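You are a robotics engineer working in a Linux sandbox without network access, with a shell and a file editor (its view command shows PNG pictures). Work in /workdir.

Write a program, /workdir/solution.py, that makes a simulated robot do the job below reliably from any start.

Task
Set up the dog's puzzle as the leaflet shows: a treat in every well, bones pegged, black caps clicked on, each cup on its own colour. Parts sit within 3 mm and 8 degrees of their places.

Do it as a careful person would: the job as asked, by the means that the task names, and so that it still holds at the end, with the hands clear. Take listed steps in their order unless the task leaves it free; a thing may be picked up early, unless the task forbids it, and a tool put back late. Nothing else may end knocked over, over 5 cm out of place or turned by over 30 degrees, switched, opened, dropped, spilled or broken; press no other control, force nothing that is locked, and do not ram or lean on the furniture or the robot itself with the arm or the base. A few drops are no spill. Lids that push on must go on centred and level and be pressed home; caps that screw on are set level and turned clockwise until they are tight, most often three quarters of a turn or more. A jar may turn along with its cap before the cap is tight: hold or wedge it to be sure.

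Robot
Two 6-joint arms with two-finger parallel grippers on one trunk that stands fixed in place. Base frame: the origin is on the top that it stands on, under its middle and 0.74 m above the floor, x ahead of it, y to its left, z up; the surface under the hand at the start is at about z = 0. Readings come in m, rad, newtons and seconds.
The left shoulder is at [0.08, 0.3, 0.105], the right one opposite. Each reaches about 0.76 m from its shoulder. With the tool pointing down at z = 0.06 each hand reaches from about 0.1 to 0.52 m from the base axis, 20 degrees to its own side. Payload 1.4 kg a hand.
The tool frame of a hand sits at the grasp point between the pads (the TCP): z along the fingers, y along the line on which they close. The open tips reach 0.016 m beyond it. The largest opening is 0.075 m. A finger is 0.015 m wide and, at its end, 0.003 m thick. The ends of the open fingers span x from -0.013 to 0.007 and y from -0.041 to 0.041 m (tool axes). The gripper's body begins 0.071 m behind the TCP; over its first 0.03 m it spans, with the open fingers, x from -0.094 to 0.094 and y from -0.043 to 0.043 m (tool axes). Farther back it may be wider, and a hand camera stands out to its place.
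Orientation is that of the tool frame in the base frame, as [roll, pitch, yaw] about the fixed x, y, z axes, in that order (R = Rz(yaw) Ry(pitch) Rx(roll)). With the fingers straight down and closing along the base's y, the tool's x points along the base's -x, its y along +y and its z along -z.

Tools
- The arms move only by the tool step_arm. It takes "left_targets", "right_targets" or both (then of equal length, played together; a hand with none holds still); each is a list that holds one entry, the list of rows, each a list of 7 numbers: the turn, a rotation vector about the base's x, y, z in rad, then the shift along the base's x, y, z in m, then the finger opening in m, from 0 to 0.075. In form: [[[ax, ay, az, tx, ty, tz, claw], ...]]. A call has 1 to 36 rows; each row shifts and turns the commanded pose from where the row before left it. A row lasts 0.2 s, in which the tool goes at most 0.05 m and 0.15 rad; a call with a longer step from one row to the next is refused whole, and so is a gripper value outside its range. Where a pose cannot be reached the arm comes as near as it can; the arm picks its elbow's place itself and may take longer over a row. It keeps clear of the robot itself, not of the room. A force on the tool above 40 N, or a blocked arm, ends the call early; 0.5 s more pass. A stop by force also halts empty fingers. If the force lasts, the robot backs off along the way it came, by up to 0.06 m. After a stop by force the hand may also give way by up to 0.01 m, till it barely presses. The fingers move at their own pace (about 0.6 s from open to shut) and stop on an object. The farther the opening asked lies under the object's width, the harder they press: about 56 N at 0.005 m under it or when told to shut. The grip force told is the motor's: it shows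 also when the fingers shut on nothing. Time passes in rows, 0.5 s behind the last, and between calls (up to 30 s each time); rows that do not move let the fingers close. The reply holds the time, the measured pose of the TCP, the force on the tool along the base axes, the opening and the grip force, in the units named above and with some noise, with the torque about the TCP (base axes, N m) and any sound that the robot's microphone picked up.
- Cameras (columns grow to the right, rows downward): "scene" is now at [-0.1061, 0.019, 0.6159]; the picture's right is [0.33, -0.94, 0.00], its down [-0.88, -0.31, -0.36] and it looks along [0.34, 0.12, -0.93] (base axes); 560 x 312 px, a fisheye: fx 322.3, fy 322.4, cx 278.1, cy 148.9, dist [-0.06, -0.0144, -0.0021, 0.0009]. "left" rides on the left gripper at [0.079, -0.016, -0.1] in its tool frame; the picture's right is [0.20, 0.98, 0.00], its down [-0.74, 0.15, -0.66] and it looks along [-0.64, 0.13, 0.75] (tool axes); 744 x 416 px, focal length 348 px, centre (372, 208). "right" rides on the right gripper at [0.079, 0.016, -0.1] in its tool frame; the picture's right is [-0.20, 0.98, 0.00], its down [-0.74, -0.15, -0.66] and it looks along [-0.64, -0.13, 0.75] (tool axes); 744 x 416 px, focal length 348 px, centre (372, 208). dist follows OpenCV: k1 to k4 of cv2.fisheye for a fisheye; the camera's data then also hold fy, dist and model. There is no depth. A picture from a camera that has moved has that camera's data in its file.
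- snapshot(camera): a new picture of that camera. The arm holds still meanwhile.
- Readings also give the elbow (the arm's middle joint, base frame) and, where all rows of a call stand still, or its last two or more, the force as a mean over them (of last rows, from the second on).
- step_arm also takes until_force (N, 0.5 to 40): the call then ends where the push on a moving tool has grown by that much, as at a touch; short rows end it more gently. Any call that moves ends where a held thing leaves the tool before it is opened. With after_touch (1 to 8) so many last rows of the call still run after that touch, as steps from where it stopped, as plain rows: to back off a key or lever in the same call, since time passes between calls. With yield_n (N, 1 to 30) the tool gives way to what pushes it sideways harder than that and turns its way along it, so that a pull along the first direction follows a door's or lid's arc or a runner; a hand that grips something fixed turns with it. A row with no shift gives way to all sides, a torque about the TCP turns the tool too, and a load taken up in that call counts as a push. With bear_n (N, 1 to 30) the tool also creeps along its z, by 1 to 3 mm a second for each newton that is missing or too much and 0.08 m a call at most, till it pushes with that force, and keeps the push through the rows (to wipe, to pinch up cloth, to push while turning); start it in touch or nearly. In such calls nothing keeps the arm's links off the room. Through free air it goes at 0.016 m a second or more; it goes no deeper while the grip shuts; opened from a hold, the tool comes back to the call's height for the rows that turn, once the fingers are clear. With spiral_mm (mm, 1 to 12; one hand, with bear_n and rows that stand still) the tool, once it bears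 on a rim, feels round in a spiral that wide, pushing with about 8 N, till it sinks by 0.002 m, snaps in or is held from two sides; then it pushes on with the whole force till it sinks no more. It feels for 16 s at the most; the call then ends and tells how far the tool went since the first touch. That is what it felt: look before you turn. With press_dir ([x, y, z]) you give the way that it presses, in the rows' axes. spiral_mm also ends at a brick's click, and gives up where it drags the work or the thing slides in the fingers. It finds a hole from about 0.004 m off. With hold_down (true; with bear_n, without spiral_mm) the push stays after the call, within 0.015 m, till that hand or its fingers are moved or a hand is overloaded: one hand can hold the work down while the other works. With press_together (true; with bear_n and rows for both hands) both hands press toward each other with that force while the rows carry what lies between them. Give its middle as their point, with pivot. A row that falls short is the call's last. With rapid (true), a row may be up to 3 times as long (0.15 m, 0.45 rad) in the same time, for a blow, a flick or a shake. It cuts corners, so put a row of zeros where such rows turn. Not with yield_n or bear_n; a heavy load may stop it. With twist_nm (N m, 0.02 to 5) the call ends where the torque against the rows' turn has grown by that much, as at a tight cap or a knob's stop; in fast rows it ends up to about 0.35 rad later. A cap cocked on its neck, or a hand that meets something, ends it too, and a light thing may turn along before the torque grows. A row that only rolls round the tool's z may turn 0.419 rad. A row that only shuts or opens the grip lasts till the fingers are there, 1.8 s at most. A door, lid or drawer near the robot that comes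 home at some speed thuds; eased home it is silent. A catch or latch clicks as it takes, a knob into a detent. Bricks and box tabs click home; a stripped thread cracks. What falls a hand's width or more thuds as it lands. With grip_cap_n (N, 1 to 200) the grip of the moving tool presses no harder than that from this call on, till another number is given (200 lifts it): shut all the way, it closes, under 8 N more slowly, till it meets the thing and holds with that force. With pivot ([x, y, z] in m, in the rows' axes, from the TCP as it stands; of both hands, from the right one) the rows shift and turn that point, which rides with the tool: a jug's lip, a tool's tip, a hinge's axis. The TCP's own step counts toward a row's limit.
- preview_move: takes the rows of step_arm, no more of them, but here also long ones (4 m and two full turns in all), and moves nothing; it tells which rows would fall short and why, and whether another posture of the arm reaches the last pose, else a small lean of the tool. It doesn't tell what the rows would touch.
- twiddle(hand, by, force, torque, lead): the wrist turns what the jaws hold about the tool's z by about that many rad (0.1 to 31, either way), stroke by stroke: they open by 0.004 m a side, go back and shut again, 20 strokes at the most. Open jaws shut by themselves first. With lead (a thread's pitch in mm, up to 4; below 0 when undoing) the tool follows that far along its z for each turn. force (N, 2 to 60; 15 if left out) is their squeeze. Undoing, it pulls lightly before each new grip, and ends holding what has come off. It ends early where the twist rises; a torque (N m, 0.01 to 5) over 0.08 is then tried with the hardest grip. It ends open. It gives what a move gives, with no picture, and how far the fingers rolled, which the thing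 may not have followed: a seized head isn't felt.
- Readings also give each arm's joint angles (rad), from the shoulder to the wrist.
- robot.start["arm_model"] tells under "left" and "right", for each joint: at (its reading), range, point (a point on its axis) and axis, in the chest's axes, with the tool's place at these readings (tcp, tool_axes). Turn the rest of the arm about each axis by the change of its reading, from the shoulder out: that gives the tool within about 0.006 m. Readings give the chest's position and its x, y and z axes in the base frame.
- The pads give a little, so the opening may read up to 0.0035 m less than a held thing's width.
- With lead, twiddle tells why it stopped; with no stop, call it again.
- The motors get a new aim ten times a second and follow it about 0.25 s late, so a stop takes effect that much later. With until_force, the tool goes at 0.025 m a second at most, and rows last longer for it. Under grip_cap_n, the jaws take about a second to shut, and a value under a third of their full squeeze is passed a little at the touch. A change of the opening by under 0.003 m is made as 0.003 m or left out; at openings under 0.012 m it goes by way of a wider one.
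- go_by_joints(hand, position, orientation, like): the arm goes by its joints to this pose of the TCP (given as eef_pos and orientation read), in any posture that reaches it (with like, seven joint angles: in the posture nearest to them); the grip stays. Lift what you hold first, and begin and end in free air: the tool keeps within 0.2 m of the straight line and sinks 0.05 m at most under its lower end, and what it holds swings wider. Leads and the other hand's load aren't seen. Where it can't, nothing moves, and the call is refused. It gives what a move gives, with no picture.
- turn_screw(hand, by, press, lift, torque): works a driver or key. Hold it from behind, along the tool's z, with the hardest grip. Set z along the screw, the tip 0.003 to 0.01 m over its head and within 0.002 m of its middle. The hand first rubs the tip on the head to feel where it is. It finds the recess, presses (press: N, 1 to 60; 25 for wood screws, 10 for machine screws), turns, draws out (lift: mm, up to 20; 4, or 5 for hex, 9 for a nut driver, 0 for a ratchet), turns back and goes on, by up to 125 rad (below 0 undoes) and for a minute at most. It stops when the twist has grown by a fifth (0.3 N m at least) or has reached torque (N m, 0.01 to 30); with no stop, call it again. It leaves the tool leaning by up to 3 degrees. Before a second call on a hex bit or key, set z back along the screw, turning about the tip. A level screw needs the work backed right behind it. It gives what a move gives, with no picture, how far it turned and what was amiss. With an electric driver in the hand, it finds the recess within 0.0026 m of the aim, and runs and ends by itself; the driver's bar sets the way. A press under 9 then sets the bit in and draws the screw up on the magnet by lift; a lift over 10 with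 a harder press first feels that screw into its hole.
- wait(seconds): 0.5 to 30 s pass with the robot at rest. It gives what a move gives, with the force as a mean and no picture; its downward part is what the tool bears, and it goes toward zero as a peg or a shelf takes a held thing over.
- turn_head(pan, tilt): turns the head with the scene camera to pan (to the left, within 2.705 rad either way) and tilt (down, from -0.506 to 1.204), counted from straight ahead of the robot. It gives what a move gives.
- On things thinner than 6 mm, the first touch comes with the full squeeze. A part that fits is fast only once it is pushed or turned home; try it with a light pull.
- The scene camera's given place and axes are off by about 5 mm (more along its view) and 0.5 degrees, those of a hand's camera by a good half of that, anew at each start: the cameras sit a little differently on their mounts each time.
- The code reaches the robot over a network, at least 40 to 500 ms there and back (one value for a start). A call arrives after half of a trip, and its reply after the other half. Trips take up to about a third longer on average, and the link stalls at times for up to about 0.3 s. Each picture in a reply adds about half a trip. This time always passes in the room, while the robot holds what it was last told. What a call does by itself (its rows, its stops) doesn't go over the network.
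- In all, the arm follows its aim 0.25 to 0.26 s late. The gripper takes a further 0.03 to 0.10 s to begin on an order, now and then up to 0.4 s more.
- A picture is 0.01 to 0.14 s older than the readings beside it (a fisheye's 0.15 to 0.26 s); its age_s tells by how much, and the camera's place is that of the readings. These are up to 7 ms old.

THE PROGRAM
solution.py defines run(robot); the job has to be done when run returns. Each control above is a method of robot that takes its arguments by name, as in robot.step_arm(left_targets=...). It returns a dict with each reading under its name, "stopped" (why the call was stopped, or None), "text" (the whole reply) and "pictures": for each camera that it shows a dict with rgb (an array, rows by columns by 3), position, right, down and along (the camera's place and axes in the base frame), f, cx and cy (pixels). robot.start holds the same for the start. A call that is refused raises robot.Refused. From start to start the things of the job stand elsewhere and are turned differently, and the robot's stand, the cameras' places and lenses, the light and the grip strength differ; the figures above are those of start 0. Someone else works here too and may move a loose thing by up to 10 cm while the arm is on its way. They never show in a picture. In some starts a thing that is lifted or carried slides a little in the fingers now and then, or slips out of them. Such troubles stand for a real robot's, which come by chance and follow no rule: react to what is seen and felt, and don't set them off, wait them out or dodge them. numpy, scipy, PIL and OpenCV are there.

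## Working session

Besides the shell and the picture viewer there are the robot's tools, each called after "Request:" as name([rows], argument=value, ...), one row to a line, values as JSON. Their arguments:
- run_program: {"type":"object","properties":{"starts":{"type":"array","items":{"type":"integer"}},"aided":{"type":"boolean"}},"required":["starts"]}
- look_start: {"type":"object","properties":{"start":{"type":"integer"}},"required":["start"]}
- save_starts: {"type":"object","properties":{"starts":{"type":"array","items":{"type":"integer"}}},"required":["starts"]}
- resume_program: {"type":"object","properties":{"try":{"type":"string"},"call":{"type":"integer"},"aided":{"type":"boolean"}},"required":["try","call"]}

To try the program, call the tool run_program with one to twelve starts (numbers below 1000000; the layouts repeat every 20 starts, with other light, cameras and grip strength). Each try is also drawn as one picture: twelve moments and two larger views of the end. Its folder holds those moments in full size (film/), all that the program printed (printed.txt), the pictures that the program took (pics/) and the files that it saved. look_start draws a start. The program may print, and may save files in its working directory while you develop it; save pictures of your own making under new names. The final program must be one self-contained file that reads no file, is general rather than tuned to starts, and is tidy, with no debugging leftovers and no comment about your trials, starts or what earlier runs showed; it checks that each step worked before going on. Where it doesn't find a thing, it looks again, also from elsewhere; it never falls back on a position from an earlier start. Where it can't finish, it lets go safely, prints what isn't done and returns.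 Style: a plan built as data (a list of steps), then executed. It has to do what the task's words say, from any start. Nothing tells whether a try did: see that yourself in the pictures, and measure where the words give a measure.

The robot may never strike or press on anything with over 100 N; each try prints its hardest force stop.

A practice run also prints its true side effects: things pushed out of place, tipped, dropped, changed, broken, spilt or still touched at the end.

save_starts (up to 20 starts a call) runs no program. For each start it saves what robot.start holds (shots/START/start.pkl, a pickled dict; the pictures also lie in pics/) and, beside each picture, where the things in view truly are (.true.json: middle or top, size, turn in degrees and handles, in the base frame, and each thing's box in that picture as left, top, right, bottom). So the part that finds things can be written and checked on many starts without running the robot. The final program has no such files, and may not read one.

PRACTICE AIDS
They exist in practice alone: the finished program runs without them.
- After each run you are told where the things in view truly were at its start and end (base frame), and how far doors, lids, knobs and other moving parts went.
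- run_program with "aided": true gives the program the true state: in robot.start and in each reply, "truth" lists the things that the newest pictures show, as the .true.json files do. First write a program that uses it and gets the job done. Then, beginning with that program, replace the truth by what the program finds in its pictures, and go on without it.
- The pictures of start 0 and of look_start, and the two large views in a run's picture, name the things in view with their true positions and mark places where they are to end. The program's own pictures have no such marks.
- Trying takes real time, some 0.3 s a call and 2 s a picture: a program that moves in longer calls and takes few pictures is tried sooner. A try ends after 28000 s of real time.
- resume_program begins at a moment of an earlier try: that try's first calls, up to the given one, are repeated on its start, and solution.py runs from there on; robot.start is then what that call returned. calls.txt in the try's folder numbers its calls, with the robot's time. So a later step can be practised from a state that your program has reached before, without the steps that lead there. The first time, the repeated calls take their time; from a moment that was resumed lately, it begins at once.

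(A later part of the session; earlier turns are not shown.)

```bash
cd /workdir; cat src/g_job*
```

```text
# ------------------------------------------------------------------------------------ the plan

@dataclass(eq=False)
class Step:
    """One part and its seat, which is given in the board's frame."""
    name: str
    kind: Kind
    seat: np.ndarray
    entry: float            # how far above its seat the part meets the board or what is on it
    lean: float             # how far the hand may lean as it puts the part in
    push: float = 0.0       # N to bring it home
    fall: float = 0.0       # how far it sinks by itself when it is let go
    sunk: float = 0.0       # how much of its height is then out of sight
    inward: float = 0.0     # how far toward the arm's base it is aimed, as a push makes the arm give way outward
    bone: object = None     # the step of the bone that it goes on or through
    snapped: bool = False
    placed: bool = False    # whether the part has been let go on its seat
    done: bool = False


def make_plan(ring_colours):
    """The leaflet's steps, in its order."""
    treats = [Step(f"treat {i}", TREAT, well - Z * 0.012, entry=0.021 + rim, lean=1.15, fall=0.018 + rim)
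              for i, (well, rim) in enumerate(WELLS, 1)]
    bones = [Step(f"bone {i}", BONE, post + Z * 0.012, entry=POST_HEIGHT, lean=0.55, push=4.0)
             for i, post in enumerate(POSTS, 1)]
    caps = [Step(f"cap {i}", CAP, post + Z * 0.034, entry=0.011, lean=0.45, push=20.0, bone=bone)
            for i, (post, bone) in enumerate(zip(POSTS, bones), 1)]
    pegs = [Step(f"peg {i}", PEG, hole + Z * 0.0075, entry=0.0185, lean=0.8, push=4.0, sunk=0.018, bone=bone)
            for i, (hole, bone) in enumerate(zip(PEG_HOLES, bones), 1)]
    cups = [Step(f"{colour} cup", CUPS[colour], RINGS[ring_colours.index(colour)] + Z * 0.021, entry=COLLAR_HEIGHT,
                 lean=0.55, push=3.0, sunk=0.005, inward=0.0011) for colour in CUP_COLOURS]
    return treats + bones + caps + pegs + cups


# ------------------------------------------------------------------------------------- the job

class Job:
    PARKED = np.array([-2.4, 0.35, 0.95, 1.35, np.pi / 2, 0.0])     # joints: behind the head camera's view
    ACROSS = np.array([0.45, 0.03, 1.45, 1.34, np.pi / 2, 0.0])     # joints: off what a parked arm hides
    GAZES = ((0.0, 1.05), (0.45, 1.05), (-0.45, 1.05), (0.0, 0.8))  # the head's pan and tilt, till it finds the board
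    SURE = 0.4                      # the score of a fit that can be trusted
    ATTEMPTS = 15

    def __init__(self, robot):
        self.robot = robot
        self.mishaps = Trouble, robot.Refused, ValueError, cv2.error    # the last two: a picture showed too little
        self.arms = [Arm(robot, hand) for hand in SIDE]
        self.board = self.outline = self.table = self.head = None
        self.gains = 1.0            # the head camera's white balance
        self.gazes = cycle(self.GAZES)
        self.plan, self.loose, self.calibrated = [], [], []
        self.refuted = []           # spots where a close look found nothing
        self.in_vain = []           # the camera's place and the point, of looks that found nothing
        self.stuck = []             # parts that the hands couldn't get at
        self.move = None            # the move for which a part was last taken
        self.treat_lost = False     # whether one may have dropped into any well
        self.stale = True           # whether things may have moved since the last survey

    # What is where

    def seat(self, step, board=None):
        return chain(board or self.board, (step.seat, np.eye(3)))

    def seated(self):
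        return [Part(step.kind, self.seat(step), doubt=0.0) for step in self.plan if step.done]

    def room(self, *without):
        """What is in the way, but for the given parts."""
        columns = [[*foot[:2], POST_RADIUS, BOARD_TOP + POST_HEIGHT, True] for foot in carry(self.board, POSTS)]
        columns += [[*foot[:2], COLLAR_RADIUS, BOARD_TOP + COLLAR_HEIGHT, True] for foot in carry(self.board, RINGS)]
        unchecked = [Part(step.kind, self.seat(step), 1.0, 0.0) for step in self.plan if step.placed and not step.done]
        others = [part for part in self.loose + unchecked
                  if part.score > 0.3 and not any(overlap(part, other) for other in without)]
        for part in self.seated() + others:
            columns += part.columns()
        boxes = self.table.boxes + [board_box(self.board)]
        return Room(np.array(columns + self.table.columns), boxes, mat=self.table.mat)

    def likely(self, kind):
        return [part for part in self.loose if part.kind is kind and part.score > self.SURE]

    def head_view(self, posture):
        for arm in sorted(self.arms, key=lambda arm: -arm.q[0]):
            self.park(arm, posture)
        self.robot.wait(seconds=0.5)
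        view = View(self.robot.snapshot(camera="scene")["pictures"]["scene"], self.head).balanced(self.gains)
        for arm in self.arms:
            hide_arm(view, arm.hand, arm.q)
        return view

    def survey(self, thorough=False):
        """Finds the board and the loose parts with the head camera; parts that it may have missed are kept."""
        if self.table is None:
            pan, tilt = next(self.gazes)
            self.robot.turn_head(pan=pan, tilt=tilt)
        views = [self.head_view(posture) for posture in (self.ACROSS, self.PARKED)[not thorough:]][::-1]
        if self.table is None:
            views = self.learn_table(views)
        else:
            self.find_board_again(views[0])
        spots = [part for view in views for part in self.spot(view, KIT)]
        spots += [Part(part.kind, part.pose, min(part.score, 0.45), max(part.doubt, 0.005)) for part in self.loose
                  if part.doubt < 0.006 or not any(view.shows(view.project(part.pose[0]), 12) for view in views)]
        self.loose, self.stale = [], False
        for part in sorted(spots, key=lambda part: -part.score):
            if not any(overlap(part, other) for other in self.loose if other.kind is part.kind):
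                self.loose.append(part)
        keep('survey', views[0], self.loose, self)  #D

    def learn_table(self, views):
        """Finds the board, the mat and the clutter. Gives the views with the camera's pose and colours put right.

        The board tells the camera's height and tilt; the arms' foot plates tell its place and heading.
        """
        found = find_board(views[0])
        if found is None:
            raise Trouble("the board is not in view")
        pose, ring_colours = found
        self.outline = board_outline(ring_colours)
        prior = spread(0.02, 0.02, 0.006, 0.009, 0.009, 0.1)
        fit = search_and_fit(views[0], self.outline, pose, prior, 10, (-0.04, 0, 0.04))
        if fit.score < 0.5:
            raise Trouble("the board is not clearly seen")
        self.board = level_pose(fit.pose, BOARD_TOP)
        self.head = camera_seen(views[0], fit, self.board)[0]
        prior = spread(0.01, 0.01, 1e-4, 1e-4, 1e-4, 0.015)
        feet = search_and_fit(views[0].seen_from(self.head), feet_outline, ORIGIN, prior, 10)
        if feet.score > self.SURE:
            self.board, self.head = (chain(inverse(level_pose(feet.pose, 0)), pose) for pose in (self.board, self.head))
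        log('feet %.2f' % feet.score, feet.pose[0] * 1000)  #D
        self.gains = white_balance(views, self.board)
        views = [view.seen_from(self.head).balanced(self.gains) for view in views]
        self.table = Table(views, self.board)
        self.plan = make_plan(ring_colours)
        log('board', self.board[0] * 1000, np.degrees(heading(self.board[1][:, 0])), fit.score, self.gains * 100)  #D
        return views

    def find_board_again(self, view):
        """Follows the board if it has been shifted."""
        view, prior = self.without_parts(view), spread(0.05, 0.05, 0.0005, 0.003, 0.003, 0.2)
        here = search_and_fit(view, self.outline, self.board, prior, 4)
        if here.score < self.SURE:
            there = search_and_fit(view, self.outline, self.board, prior, 64, np.arange(-0.4, 0.41, 0.05))
            here = max(here, there, key=lambda fit: fit.score)
        d = difference(here.pose, self.board); log(' board again %.2f' % here.score, d[:3] * 1000, np.degrees(d[3:]))  #D
        shift = norm(carry(here.pose, POSTS + RINGS) - carry(self.board, POSTS + RINGS)).max()
        if here.score > self.SURE and shift > 0.003:
            self.board = level_pose(here.pose, BOARD_TOP)

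    def spot(self, view, kinds):
        """The parts that a view may show; a spot where a close look found nothing counts for less."""
        parts = spot_parts(view, kinds, self.table, self.board, self.seated(), untouched=self.move is None)
        for part in parts:
            part.score *= 0.5 ** sum(overlap(part, other) and part.kind is other.kind for other in self.refuted)
        return parts

    def strays(self, view, kinds):
        """The small parts of these kinds that may have fallen on the board, as far as a hand camera's view shows it."""
        try:
            board = self.board_in(view)
        except Trouble:
            return []
        return [part for kind in (TREAT, CAP) if kind in kinds
                for part in spot_strays(self.without_parts(view), kind, board)]

    def search(self, kinds):
        """Looks over the table with the hand cameras, doubtful spots first, till no part of these kinds is missing."""
        def missing():
            needed = [step.kind for step in self.plan if not step.done]
            return [kind for kind in kinds if len(self.likely(kind)) < needed.count(kind)]

        def doubtful(parts):
            known = self.seated() + [part for part in self.loose if part.score > 0.5 or part.doubt < 0.006] + tried
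            return sorted((part for part in parts if part.kind in missing() and part.score > 0.2
                           and not any(overlap(part, other) for other in known + self.likely(part.kind))),
                          key=lambda part: -part.score)

        tried, grid = [], MAP[::20, ::20][(self.table.top & ~self.table.trunk & ~self.table.clutter)[::20, ::20]]
        grid = grid[(from_arms(grid) < 0.57) & (grid[:, 0] > 0)]
        grid[:, 2] = BOARD_TOP * within(board_box(self.board), grid)
        grid = grid[np.argsort(norm(grid - self.board[0]))]
        targets = np.vstack([*(part.pose[0] for part in doubtful(self.loose)[:2]), grid])
        while len(targets) and missing():
            target, targets = targets[0], targets[1:]
            with suppress(NoWay):
                view = self.face(target, 0.22).look()
                spots = [part for part in self.spot(view, missing()) + self.loose if in_sight(view, part.pose[0])]
                if self.move and norm(target - self.board[0]) < 0.3:
                    spots += self.strays(view, missing())
                keep('survey', view, spots, self)  #D
                for _ in range(5):
                    for spot in doubtful(spots)[:1]:
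                        tried.append(spot)
                        part = measure(view, spot, 0.015, self.table, self.board)
                        log('  search', spot.kind.name, '%.2f %.2f' % (spot.score, part.score), part.pose[0] * 1000)  #D
                        if part.score > self.SURE and not any(overlap(part, other) for other in self.likely(part.kind)):
                            part.doubt = 0.005
                            self.loose = [other for other in self.loose if not overlap(part, other)] + [part]
                targets = targets[~in_sight(view, targets)]

    # Getting about

    def travel(self, arm, goal):
        """Takes an arm by a free way to a pose or to joint angles."""
        q = arm.joints(goal) if isinstance(goal, tuple) else goal
        if q is None:
            raise NoWay(f"a pose is out of the {arm.hand} arm's reach")
        arm.sweep(route(arm, q, self.room()))

    def park(self, arm, posture=PARKED):
        if np.abs(posture - arm.q).max() < 0.06:
            return
        if self.table is None:
            arm.sweep([tucked(arm, -arm.q[0]), posture])
        else:
            self.travel(arm, posture)

    def use(self, arm):
        """Gets the other arm out of the way, and this one calibrated."""
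        for other in self.arms:
            if other is not arm:
                self.park(other)
        if arm not in self.calibrated:
            self.calibrate(arm)
            self.calibrated.append(arm)

    def face(self, target, least=0.17):
        """Takes a hand camera to where it sees a point well, and hasn't yet looked in vain. Gives that arm."""
        room, options = self.room(), []
        for arm in self.arms:
            q, eyes, costs = viewpoints(arm, target, least)
            sight = target + unit(eyes - target)[:, None] * np.linspace(0.035, 0.11, 8)[:, None]
            if len(q):
                costs += 0.1 * (room.distances(sight.reshape(-1, 3)).reshape(len(q), -1).min(1) < 0.006)
            for eye, point in self.in_vain:
                costs += 0.1 * (norm(eyes - eye) < 0.08) * (norm(target - point) < 0.03)
            options += zip(costs + 0.2 * norm(target - arm_base(arm.hand)), [arm] * len(q), q)
        options.sort(key=lambda option: option[0])
        for arm, q in islice(((arm, q) for _, arm, q in options if is_roomy(arm, q, room)), 5):
            self.use(arm)
            arm.opening = FULL_GAP
            with suppress(NoWay):
                self.travel(arm, q)
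                return arm
        raise NoWay("no hand camera gets near enough")

    def calibrate(self, arm):
        """Looks at the board from the postures that tell most about the arm."""
        calibration, room, views = arm.calibration, self.room(), []
        postures, _, costs = viewpoints(arm, self.board[0], 0.22)
        best = np.argsort(costs)[:(costs < 0.52).sum()]
        options = [(postures[i], costs[i]) for i in best[::1 + len(best) // 150] if is_roomy(arm, postures[i], room)]

        def gain(option):
            slopes, noise = calibration.slopes(option[0]), calibration.SCATTER * (1 + (option[1] / 0.34) ** 4)
            return np.linalg.slogdet(noise + slopes @ np.linalg.solve(calibration.information, slopes.T))[1] \
                - np.linalg.slogdet(noise)[1]

        for attempt in range(14):
            seen = len(calibration.sightings)
            if seen == 7 or not options:
                break
            option = max(options, key=gain if seen else lambda option: -option[1])
            options = [other for other in options if np.abs(other[0] - option[0]).max() > 0.2]
            arm.opening = (FULL_GAP, 0.03)[attempt % 2]
            try:
                self.travel(arm, option[0])
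            except NoWay:
                continue
            view = arm.look()
            arm.fit_mount(view)
            view.pose = chain(arm.pose, calibration.mount)
            fit = search_and_fit(self.without_parts(view), self.outline, self.board, spread(*[0.03] * 3, *[0.1] * 3),
                                 72 if seen < 2 else 30, np.arange(-0.09, 0.1, 0.03))
< truncated lines 278-457 >
...  grip gap %.1f' % (arm.gap * 1000), 'in hand', position * 1000, arm.reply[arm.hand + '_finger_force'])  #D
        if not move.width - 0.005 < arm.gap < move.width + 0.003:
            raise Trouble(f"the fingers missed the {part.kind.name}")
        planned = chain(inverse(move.take), move.source.pose)[1]
        arm.held = Part(part.kind, (position * [1, 0, 1], about_y(turn_of(axes @ planned.T)[1]) @ planned))
        arm.rise(RISE)
        self.look_at_held(arm, arm.look())

    def release(self, arm, rise=RISE, width=0.0):
        arm.held = None
        arm.set_fingers(max(arm.gap, width) + FINGER_PLAY)
        arm.rise(rise)

    def look_at_held(self, arm, view):
        """Measures how the part sits in the fingers. Tells whether it made it out."""
        found = measure_held(view, arm.calibration.mount, arm.held)
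        keep('held', view, [Part(found.kind, chain(arm.pose, found.pose)), Part(found.kind, chain(arm.pose, arm.held.pose))], self)  #D
        d = difference(found.pose, arm.held.pose); log('  held %.2f' % found.score, d[:3] * 1000, np.degrees(d[3:]))  #D
        if found.score > 0.25:
            arm.held = found
        return found.score > 0.25

    def tool_for(self, arm, pose):
        """The tool pose that gives the held part a pose; a round part keeps its spin."""
        axes = arm.pose[1] @ arm.held.pose[1]
        axes = swing(axes[:, 2], pose[1][:, 2]) @ axes if arm.held.kind.round else pose[1]
        return chain((pose[0], axes), inverse(arm.held.pose))

    def set_down(self, move):
        """Leaves the held part at a stopover; higher than planned if it has slid down in the fingers."""
        arm, kind = move.arm, move.arm.held.kind
        self.travel(arm, shifted(move.leave, Z * RISE))
        self.look_at_held(arm, arm.look())
        lowest = carry(chain(move.leave, arm.held.pose), kind.shape.corners)[:, 2].min()
        tool = shifted(move.leave, Z * max(move.goal.floor - lowest, -0.001))
        arm.slide(shifted(tool, Z * 0.015))
        arm.settle(tool, within=0.0015)
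        part = Part(kind, move.goal.rest, 1.0, 0.005)
        self.loose.append(part)
        self.release(arm)
        return part

    def board_in(self, view, covered=None):
        """The board as a hand camera's view shows it, but for what a part covers."""
        view = self.without_parts(view)
        if covered:
            view.hide(carry(covered.pose, covered.kind.shape.corners), margin=4)
        fit = search_and_fit(view, self.outline, self.board, spread(0.003, 0.003, 0.0015, 0.006, 0.006, 0.015), 16)
        d = difference(fit.pose, self.board); log('  board %.2f %d' % (fit.score, fit.count), d[:3] * 1000, np.degrees(d[3:]))  #D
        keep('board', view, [(self.outline, fit.pose)], self)  #D
        if fit.score < 0.25:
            raise Trouble("the board is not where it was seen")
        return fit.pose

    def seated_in(self, view, step, board):
        """The fit of a part that should be on its seat."""
        shape, seat, view = step.kind.shape, self.seat(step, board), self.without_parts(view, step)

        def outline(eye):
            samples = shape(eye)
            return samples[samples[:, 2] > shape.low[2] + step.sunk - 1e-4]

        if step.kind.round:
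            shifts, scores = search_shifts(view, outline, seat, 24)
            start = view.on_plane(view.project(seat[0]) + shifts[scores.argmax()], seat[0][2]), seat[1]
        else:
            start = max(((seat[0], about_z(yaw) @ seat[1]) for yaw in np.arange(-0.36, 0.37, 0.03)),
                        key=lambda pose: search_shifts(view, outline, pose, 2)[1].max())
        fit = max((fit_outline([view], outline, pose, spread(0.002, 0.002, 0.001, 0.01, 0.01, 0.1), (8, 5, 3, 2, 2))
                   for pose in (seat, start)), key=lambda fit: fit.score)
        d = difference(fit.pose, seat); log('  seated', step.name, '%.2f %d' % (fit.score, fit.count), d[:3] * 1000, np.degrees(d[3:]))  #D
        keep('after', view, [Part(step.kind, fit.pose)], self)  #D
        return fit

    def line_up(self, arm, step, tries):
        """Brings the held part just over its seat.

        Gives the tool's pose with the part on the seat, and how far that seat is off where it is on a turned bone.
        """
        inward = unit((arm_base(arm.hand) - self.seat(step)[0]) * [1, 1, 0]) * step.inward * (1, 2, 0, 3)[tries]
        for look in range(3 if step.push else 1):
            view = arm.look()
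            board = self.board_in(view, Part(step.kind, chain(arm.pose, arm.held.pose)))
            if step.kind in CUPS.values():
                view.hide_line(carry(board, step.seat * [1, 1, 0] + RING_RADIUS * level(np.arange(48) * np.pi / 24)))
            if not self.look_at_held(arm, view) and tries > 1:
                raise Trouble(f"the {step.kind.name} can't be made out in the fingers")
            view.hide(carry(chain(arm.pose, arm.held.pose), step.kind.shape.corners), margin=3)
            seat = wanted = self.seat(step, board)
            if step.bone:
                bone = self.seated_in(view, step.bone, board)
                if bone.score < 0.25:
                    raise Trouble(f"{step.bone.name} is not in its place")
                seat = carry(bone.pose, step.seat - step.bone.seat), board[1]
                wanted = bone.pose[0] + board[1] @ (step.seat - step.bone.seat), board[1]
            tool, tip = self.tool_for(arm, seat), carry(arm.held.pose, -Z * step.kind.half)
            if norm(difference(tool, arm.pose)[3:]) > 0.3:
                raise Trouble(f"the {step.kind.name} has swung in the fingers")
            miss = norm((carry(tool, tip) + inward - carry(arm.pose, tip))[:2])
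            log('  miss %.1f' % (miss * 1000))  #D
            if look and miss < 0.001:
                break
            arm.settle(shifted(tool, Z * (step.entry + 0.003) + inward), tip, within=0.0007 if step.push else 0.0012)
        return tool, (wanted[0] - seat[0]) * [1, 1, 0]

    def insert(self, arm, step, tool, offset):
        """Takes the held part down to its seat. Tells whether it got there."""
        def short():
            return (arm.pose[0] - tool[0])[2] - step.fall

        def bear(force, *more, **options):
            log('   short', difference(arm.pose, tool)[:3] * 1000)  #D
            arm.bear(force, min(int(max(short(), 0.008) / 0.002) + 3, 36), *more, **options)
            log('   then ', difference(arm.pose, tool)[:3] * 1000)  #D

        if not step.push:
            arm.slide(shifted(tool, Z * step.fall), pace=0.003)
            return short() < 0.003
        arm.heard = ""
        bear(min(step.push, 4.0))
        if short() > max(step.entry - 0.004, 0.0045):
            if step.kind in CUPS.values():
                return False
            bear(8.0, spiral_mm=4)
            if short() > step.entry - 0.005:
                return False
        if short() > 0.004 and norm(offset) > 0.001:
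            bear(3.0, offset + 0.003 * unit(offset))
        if step.kind is CAP:
            for force in (step.push, step.push + 8.0):
                if "snap" not in arm.heard and short() > -0.006 and norm((arm.pose[0] - tool[0])[:2]) < 0.005:
                    bear(force)
            bear(1.0)
            step.snapped = "snap" in arm.heard
            return step.snapped
        if short() > 0.0035:
            bear(step.push + 3.0)
        return short() < 0.0035 and norm((arm.pose[0] - tool[0] - offset)[:2]) < 0.006

    def roll_upright(self, step, treat):
        """Rolls a treat that is wedged in its well's mouth upright, with the fingertips. Gives the arm that did it."""
        mouth, axis = step.seat + Z * (step.entry - TREAT.half), treat.pose[1][:, 2]
        back = level(heading(axis * -np.sign(axis[2])))
        station = Station(POKES, (carry(self.board, mouth) + Z * 0.003, np.eye(3)), self.room(treat))
        for move in best_way(self.arms, [station], station)[1]:
            arm = move.arm
            self.use(arm)
            arm.opening = 0.03
            self.travel(arm, shifted(move.take, Z * RISE))
            shift = carry(self.board_in(arm.look()), mouth) - carry(self.board, mouth)
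            arm.set_fingers(0.002)
            arm.settle(shifted(move.take, shift + Z * 0.016), within=0.001)
            arm.bear(1.0, 6)
            arm.bear(2.0, 8, 0.009 * back)
            arm.rise(0.035)
            arm.set_fingers(0.04)
            return arm
        raise Trouble("no hand gets at the wedged treat")

    def check_well(self, arm, step):
        """Whether the step's well holds a treat. One that is wedged in its mouth is first helped in."""
        for _ in range(3):
            view = arm.look()
            self.in_vain.append((view.pose[0], self.seat(step)[0]))
            board = self.board_in(view)
            for post in POSTS:
                view.hide(carry(board, post + turned((6, 0), (6, 37)).reshape(-1, 3)), margin=1)
            seat = self.seat(step, board)
            mouth = shifted(seat, Z * (step.entry - TREAT.half))
            keep('after', view, [Part(TREAT, seat)], self)  #D
            if not well_is_filled(view, seat, mouth[0][2]):
                return False
            treat = measure(view, Part(TREAT, mouth), 0.012, self.table, self.board)
            log('  wedged? %.2f' % treat.score, (treat.pose[0] - mouth[0]) * 1000, np.degrees(treat.tilt))  #D
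            if treat.score < 0.5 or norm((treat.pose[0] - mouth[0])[:2]) > WELL_RADIUS:
                return True
            arm = self.roll_upright(step, treat)
        raise Trouble("the treat stays wedged in its well")

    def check(self, arm, step):
        """Whether the hand's camera shows the step's part on its seat."""
        if step.kind is TREAT:
            return self.check_well(arm, step)
        view, seat = arm.look(), self.seat(step)
        self.in_vain.append((view.pose[0], seat[0]))
        board = self.board_in(view, Part(step.kind, seat))
        fit = self.seated_in(view, step, board)
        miss = difference(fit.pose, self.seat(step, board))
        in_place = norm(miss[:2]) < 0.004 and abs(miss[2]) < 0.0035 and (step.kind.round or abs(miss[5]) < 0.25)
        return fit.score > 0.27 and in_place

    def put(self, move, step):
        """Carries the held part to its seat, puts it in, lets go and has a look."""
        arm, leave, step.placed = move.arm, move.leave, False
        if norm(difference(chain(move.take, arm.held.pose), move.source.pose)[3:]) > 0.14:
            as_held = Grasps([(*inverse(arm.held.pose), move.width, 0.0)], step.kind.round)
            leave = self.goal(step, move.goal.room, as_held).tool(arm, 0)
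        if leave is None:
            raise Trouble(f"the {step.kind.name} sits askew in the fingers")
        self.travel(arm, shifted(leave, Z * move.goal.rise))
        for tries in range(4):
            tool, offset = self.line_up(arm, step, tries)
            if self.insert(arm, step, tool, offset):
                break
            arm.rise(tool[0][2] + step.entry + HOVER - arm.pose[0][2])
        else:
            raise Trouble(f"the {step.kind.name} doesn't go in")
        step.placed = True
        self.release(arm, 0.02)
        step.done = self.check(arm, step)
        arm.rise(0.02)
        step.done = step.done or self.check(self.face(self.seat(step)[0]), step)
        if not step.done:
            raise Trouble(f"the {step.kind.name} is not on its seat")

    # Going through the plan

    def carry_out(self, step):
        keep('step', step, None, self)  #D
        begun = self.move and self.move.goal.step is step
        self.treat_lost |= bool(begun) and step.kind is TREAT
        if step.snapped if step.kind is CAP else begun or step.kind is TREAT and self.treat_lost:
            step.done = self.check(self.face(self.seat(step)[0]), step)
            if step.done:
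                return
        part = self.choose_part(step)
        for _ in range(6):
            move = self.approach(part, lambda: self.choose_move(part, step))
            if move is None:
                self.make_room(part, step)
                continue
            self.take(move, part)
            if move.goal.step:
                return self.put(move, step)
            part = self.set_down(move)
        raise Trouble(f"the {step.kind.name} doesn't come to lie handily")

    def let_go(self):
        """Frees the hands; a part that is still held is set down at a free spot."""
        for arm in self.arms:
            if arm.opening == 0 and (arm.held is None or arm.gap < self.move.width - 0.006):
                self.release(arm, 0.03, self.move.width)
            if arm.adrift:
                arm.rise(0.03)
            if arm.held:
                grasp, part = self.move.grasp, Part(arm.held.kind, chain(arm.pose, arm.held.pose))
                stops = sorted(self.stopovers(part, self.room()), key=lambda stop: stop[0].costs(arm)[grasp] + stop[2])
                moves = (Move(arm, grasp, self.move.source, leave) for leave, _, _ in stops)
                move = next((move for move in moves if move.leave is not None), None)
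                if move is None:
                    raise Trouble(f"there is no free spot for the {part.kind.name}")
                self.set_down(move)

    def lower_and_let_go(self):
        """The last resort for a part that found no free spot: down till it touches, and open."""
        for arm in self.arms:
            if arm.held:
                arm.bear(2.0, 36)
                self.release(arm)

    def attempt(self, step=None):
        """Carries out a step, or just gets its bearings; looks and tries again where that goes wrong."""
        for _ in range(self.ATTEMPTS):
            try:
                if self.stale:
                    self.let_go()
                    self.survey(thorough=self.table is None)
                if step:
                    self.carry_out(step)
                else:
                    self.search(KIT)
                return True
            except self.mishaps as trouble:
                print(f"{step.name if step else 'survey'}: {trouble}")
                self.stale = True
                self.troubles = getattr(self, 'troubles', 0) + 1  #D
                if self.troubles > MOST_TROUBLES: return False  #D
        return False

    def run(self):
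        if self.attempt():
            all(self.attempt(step) for step in self.plan if not step.done)
        left = [step.name for step in self.plan if not step.done]
        if left or not self.plan:
            print("Not done:", ", ".join(left) or "everything")
        parkings = [partial(self.park, arm) for arm in self.arms]
        for tidy_up in (self.let_go, self.let_go, self.lower_and_let_go, *parkings):
            try:
                tidy_up()
            except self.mishaps as trouble:
                print(f"While clearing the hands: {trouble}")


def run(robot):
    Job(robot).run()
```

```bash
cd /workdir; sed -n 275,460p src/g_job.py; cat res.py | tail -80
```

```text
            view.pose = chain(arm.pose, calibration.mount)
            fit = search_and_fit(self.without_parts(view), self.outline, self.board, spread(*[0.03] * 3, *[0.1] * 3),
                                 72 if seen < 2 else 30, np.arange(-0.09, 0.1, 0.03))
            if fit.score > 0.35:
                calibration.sightings.append((arm.q, *camera_seen(view, fit, self.board)))
                calibration.update()
                views.append(view.seen_from(calibration.sightings[-1][1]))
            log(' calib', arm.hand, '%.2f' % fit.score, difference(fit.pose, self.board)[:3] * 1000)  #D
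        if len(calibration.sightings) < 4:
            raise Trouble(f"the {arm.hand} camera doesn't make out the board")
        arm.gains = white_balance(views, self.board)
        log(' gains', arm.hand, arm.gains * 100)  #D

    def without_parts(self, view, but=None):
        """The view with the seated parts masked; for a look at one of them, only those that stand higher."""
        view = view.seen_from(view.pose)
        for step in self.plan:
            if step.done and step is not but and step.kind not in (TREAT, BONE if but else None):
                view.hide(carry(self.seat(step), step.kind.shape.corners), margin=3)
        return view

    # Choosing a move

    def stations(self, part, room):
        flips = (0, np.pi) if part.kind.reversible and part.tilt > 1 else (0,)
        return [Station(GRASPS[part.kind], (part.pose[0], part.pose[1] @ about_x(flip)), room) for flip in flips]

    def goal(self, step, room, grasps=None):
        """The station where the step's part is let go."""
        return Station(grasps or GRASPS[step.kind], shifted(self.seat(step), Z * step.fall), room, step=step)

    def free_spots(self, part, room):
        """Flat places, well apart, with the most room for a part and the hand round it."""
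        radius = norm(part.kind.shape.corners[:, :2]).max()
        spots = MAP[::10, ::10][(~grown(~self.table.top | self.table.clutter, 51))[::10, ::10]]
        spots = spots[within(self.table.mat, spots, -radius - 0.02) | ~within(self.table.mat, spots, radius + 0.025)]
        spots[:, 2] = MAT_TOP * within(self.table.mat, spots)
        spare = np.minimum(*(r.distances(spots + Z * 0.005, floor=-1, reach=0.1) for r in (room, TRUNK))) - radius
        remoteness = 0.3 * np.abs(from_arms(spots) - 0.31) + 0.1 * norm(spots - self.board[0])
        merit = np.minimum(spare, 0.06) - remoteness + spots[:, 2]
        chosen = []
        for i in np.argsort(-merit):
            if spare[i] > 0.022 and spots[i, 0] > 0.08 and all(norm(spots[i] - other) > 0.055 for other in chosen):
                chosen.append(spots[i])
        return chosen[:16]

    def stopovers(self, part, room):
        """Where the part may be left and taken anew. A part that is let go at a slant settles flat."""
        kind, yaws = part.kind, np.arange(8) * np.pi / 4
        if not kind.round:
            ways = [(axes, [axes]) for axes in attitudes(kind, False)]
        else:
            ways = [(np.eye(3), [np.eye(3)] + [about_z(yaw) @ about_y(0.42) for yaw in yaws if kind is not PEG])]
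            ways += [(lying(kind, yaw), [lying(kind, yaw) @ about_y(slant) for slant in (0, -0.35, 0.35)])
                     for yaw in yaws]
        for spot, (axes, slanted) in product(self.free_spots(part, room), ways):
            rest = Part(kind, resting(kind, spot, axes))
            takes = self.stations(rest, room)
            for i, slant in enumerate(slanted):
                leave = Station(GRASPS[kind], resting(kind, spot, slant), room, spot[2], rest.pose)
                risk = 0.3 * (spot[2] == 0) + 0.3 * (i > 0) + 0.3 * rest.tilt + 2 * (kind is PEG)
                toll = 1.5 + norm(spot - part.pose[0]) + risk
                yield from ((leave, take, toll) for take in takes)

    def choose_move(self, part, step, *ignored):
        """The move that seats the part, or else one that leaves it better placed, or None."""
        room = self.room(part, Part(step.kind, self.seat(step)), *ignored)
        sources, goal = self.stations(part, room), self.goal(step, room)
        cost, moves = best_way(self.arms, sources, goal)
        if cost > 3.0:
            cost, moves = min((cost, moves), best_way(self.arms, sources, goal, list(self.stopovers(part, room))),
                              key=lambda way: way[0])
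        return moves[0] if moves else None

    def move_aside(self, part, hindered):
        """A move that takes a part out of another's way, or None."""
        room = self.room(part)
        sources = self.stations(part, room)
        goals = [(likeliest_way(self.arms, sources, leave, ())[0] + toll, leave)
                 for leave, _, toll in self.stopovers(part, room) if norm(leave.pose[0] - hindered.pose[0]) > 0.2]
        for _, goal in sorted(goals, key=lambda option: option[0])[:12]:
            for move in best_way(self.arms, sources, goal)[1]:
                return move
        return None

    def choose_part(self, step):
        """The handiest likely loose part of the step's kind. Looks again, also from elsewhere, if there is none."""
        def cost(part):
            strain = likeliest_way(self.arms, self.stations(part, room), goal, ())[0]
            failures = sum(overlap(part, other) for other in self.stuck)
            return min(strain, 5) + 12 * max(0.75 - part.score, 0) + 6 * failures

        if not self.likely(step.kind):
            self.survey(thorough=True)
        if not self.likely(step.kind):
            self.search([step.kind])
        if not self.likely(step.kind):
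            raise Trouble(f"no {step.kind.name} is to be seen")
        room = self.room()
        goal = self.goal(step, room)
        return min(self.likely(step.kind), key=cost)

    # Handling parts

    def inspect(self, arm, part):
        """Updates a part from a close look; where that leaves doubt, from a second one."""
        for second in (False, True):
            view = arm.look()
            found = measure(view, part, 0.006 + 1.5 * part.doubt, self.table, self.board)
            if norm((found.pose[0] - part.pose[0])[:2]) > 0.004 + part.doubt:
                found = max(found, measure(view, found, 0.012, self.table, self.board), key=lambda fit: fit.score)
            keep('inspect', view, [found, part], self)  #D
            log('  seen', found.kind.name, '%.2f' % found.score, found.pose[0] * 1000, 'tilt %d' % np.degrees(found.tilt), 'moved', (found.pose[0] - part.pose[0]) * 1000)  #D
            as_before = (part.doubt < 0.004 and norm(found.pose[0] - part.pose[0]) < 0.008
                         and angle_between(found.pose[1][:, 2], part.pose[1][:, 2]) < 0.3)
            if found.score > self.SURE / (1 + 2 * as_before):
                part.pose, part.sag, part.score, part.doubt = found.pose, found.sag, 1.0, 0.002
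                return
            self.in_vain.append((view.pose[0], part.pose[0]))
            if second or found.score < self.SURE / 2:
                self.refuted.append(part)
                self.loose.remove(part)
                raise Trouble(f"the {part.kind.name} is not where it was seen")
            arm = self.face(part.pose[0])

    def approach(self, part, choose):
        """Looks at a part till the hand is just over the grasp of the move chosen for it. Gives that move, or None."""
        move = choose()
        if move and move.arm not in self.calibrated:
            self.use(move.arm)
            move = choose()
        for _ in range(5):
            if move:
                arm = move.arm
                self.use(arm)
                arm.opening = min(move.width + FINGER_PLAY + 2 * part.doubt, FULL_GAP)
                self.travel(arm, backed_off(move.take, RISE))
            else:
                arm = self.face(part.pose[0])
            self.inspect(arm, part)
            move = choose()
            if move is None:
                return None
            miss = difference(backed_off(move.take, RISE), move.arm.pose)
            if norm(miss[:3]) < 0.02 and norm(miss[3:]) < 0.35:
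                return move
        raise Trouble(f"the looks at the {part.kind.name} don't agree")

    def make_room(self, part, step):
        """Moves aside a neighbour that keeps the hands from a part."""
        neighbours = [other for other in self.loose
                      if other.firm and not overlap(part, other) and norm(other.pose[0] - part.pose[0]) < 0.2]
        for other in sorted(neighbours, key=lambda other: norm(other.pose[0] - part.pose[0]))[:5]:
            move = self.choose_move(part, step, other) and self.approach(other, lambda: self.move_aside(other, part))
            if move:
                self.take(move, other)
                self.set_down(move)
                return
        self.stuck.append(part)
        raise Trouble(f"no arm can move the {part.kind.name}")

    def reach_for(self, arm, tool, part):
        """Brings the fingers down to a part. If they are stopped, another part or another way is tried next."""
        with suppress(Trouble):
            arm.slide(backed_off(tool, 0.025))
            arm.settle(tool, within=0.0015)
        if arm.adrift or norm(carry(tool, PAD) - carry(arm.pose, PAD)) > 0.007:
            arm.adrift = True
            arm.refused.append(arm.calibration.joints(tool))
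            self.stuck.append(part)
            raise Trouble(f"the {arm.hand} hand doesn't get down to the {part.kind.name}")

    def take(self, move, part):
        """Grips a part, lifts it and sees how it sits in the fingers."""
        arm, self.move = move.arm, move
        log('  take', arm.hand, 'grasp', move.grasp, 'cost %.2f' % move.cost, 'q', arm.q)  #D
        arm.opening = move.width + FINGER_PLAY
        tool, pose = (shifted(pose, -Z * part.sag) for pose in (move.take, move.source.pose))
        self.reach_for(arm, tool, part)
        position, axes = chain(inverse(arm.pose), pose)
        self.loose.remove(part)
        arm.set_fingers(0.0, rows=5, grip_cap_n=part.kind.squeeze)
        log('  grip gap %.1f' % (arm.gap * 1000), 'in hand', position * 1000, arm.reply[arm.hand + '_finger_force'])  #D
        if not move.width - 0.005 < arm.gap < move.width + 0.003:
            raise Trouble(f"the fingers missed the {part.kind.name}")
        planned = chain(inverse(move.take), move.source.pose)[1]
import sys;sys.path.insert(0,'/workdir')
import dev,core,numpy as np
CASES=[('031_start358',82,1),('031_start347',144,2),('026_start210',224,8),('031_start357',163,8),('031_start342',281,12),('031_start344',282,10),('031_start353',258,10),('031_start346',306,10),('031_start358',255,8)]
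def when(r,n): return float(open(f'/workdir/runs/{r}/calls.txt').read().split('\n')[n-1].split()[1])
def run(robot):
    r,n,upto=min(CASES,key=lambda c:abs(when(*c[:2])-robot.start['time']));print(r,n)
    def main(job):
        job.treat_lost=False;job.troubles=0;job.mishaps=(core.Trouble,robot.Refused)
        if r=='026_start210': job.plan[7].done=False
        for step in job.plan[:upto]:
            if not step.done and not job.attempt(step): break
        job.let_go();job.survey()
    core.MOST_TROUBLES=5
    dev.run(robot,resume=(r,n),main=main,LIMIT=700)
```

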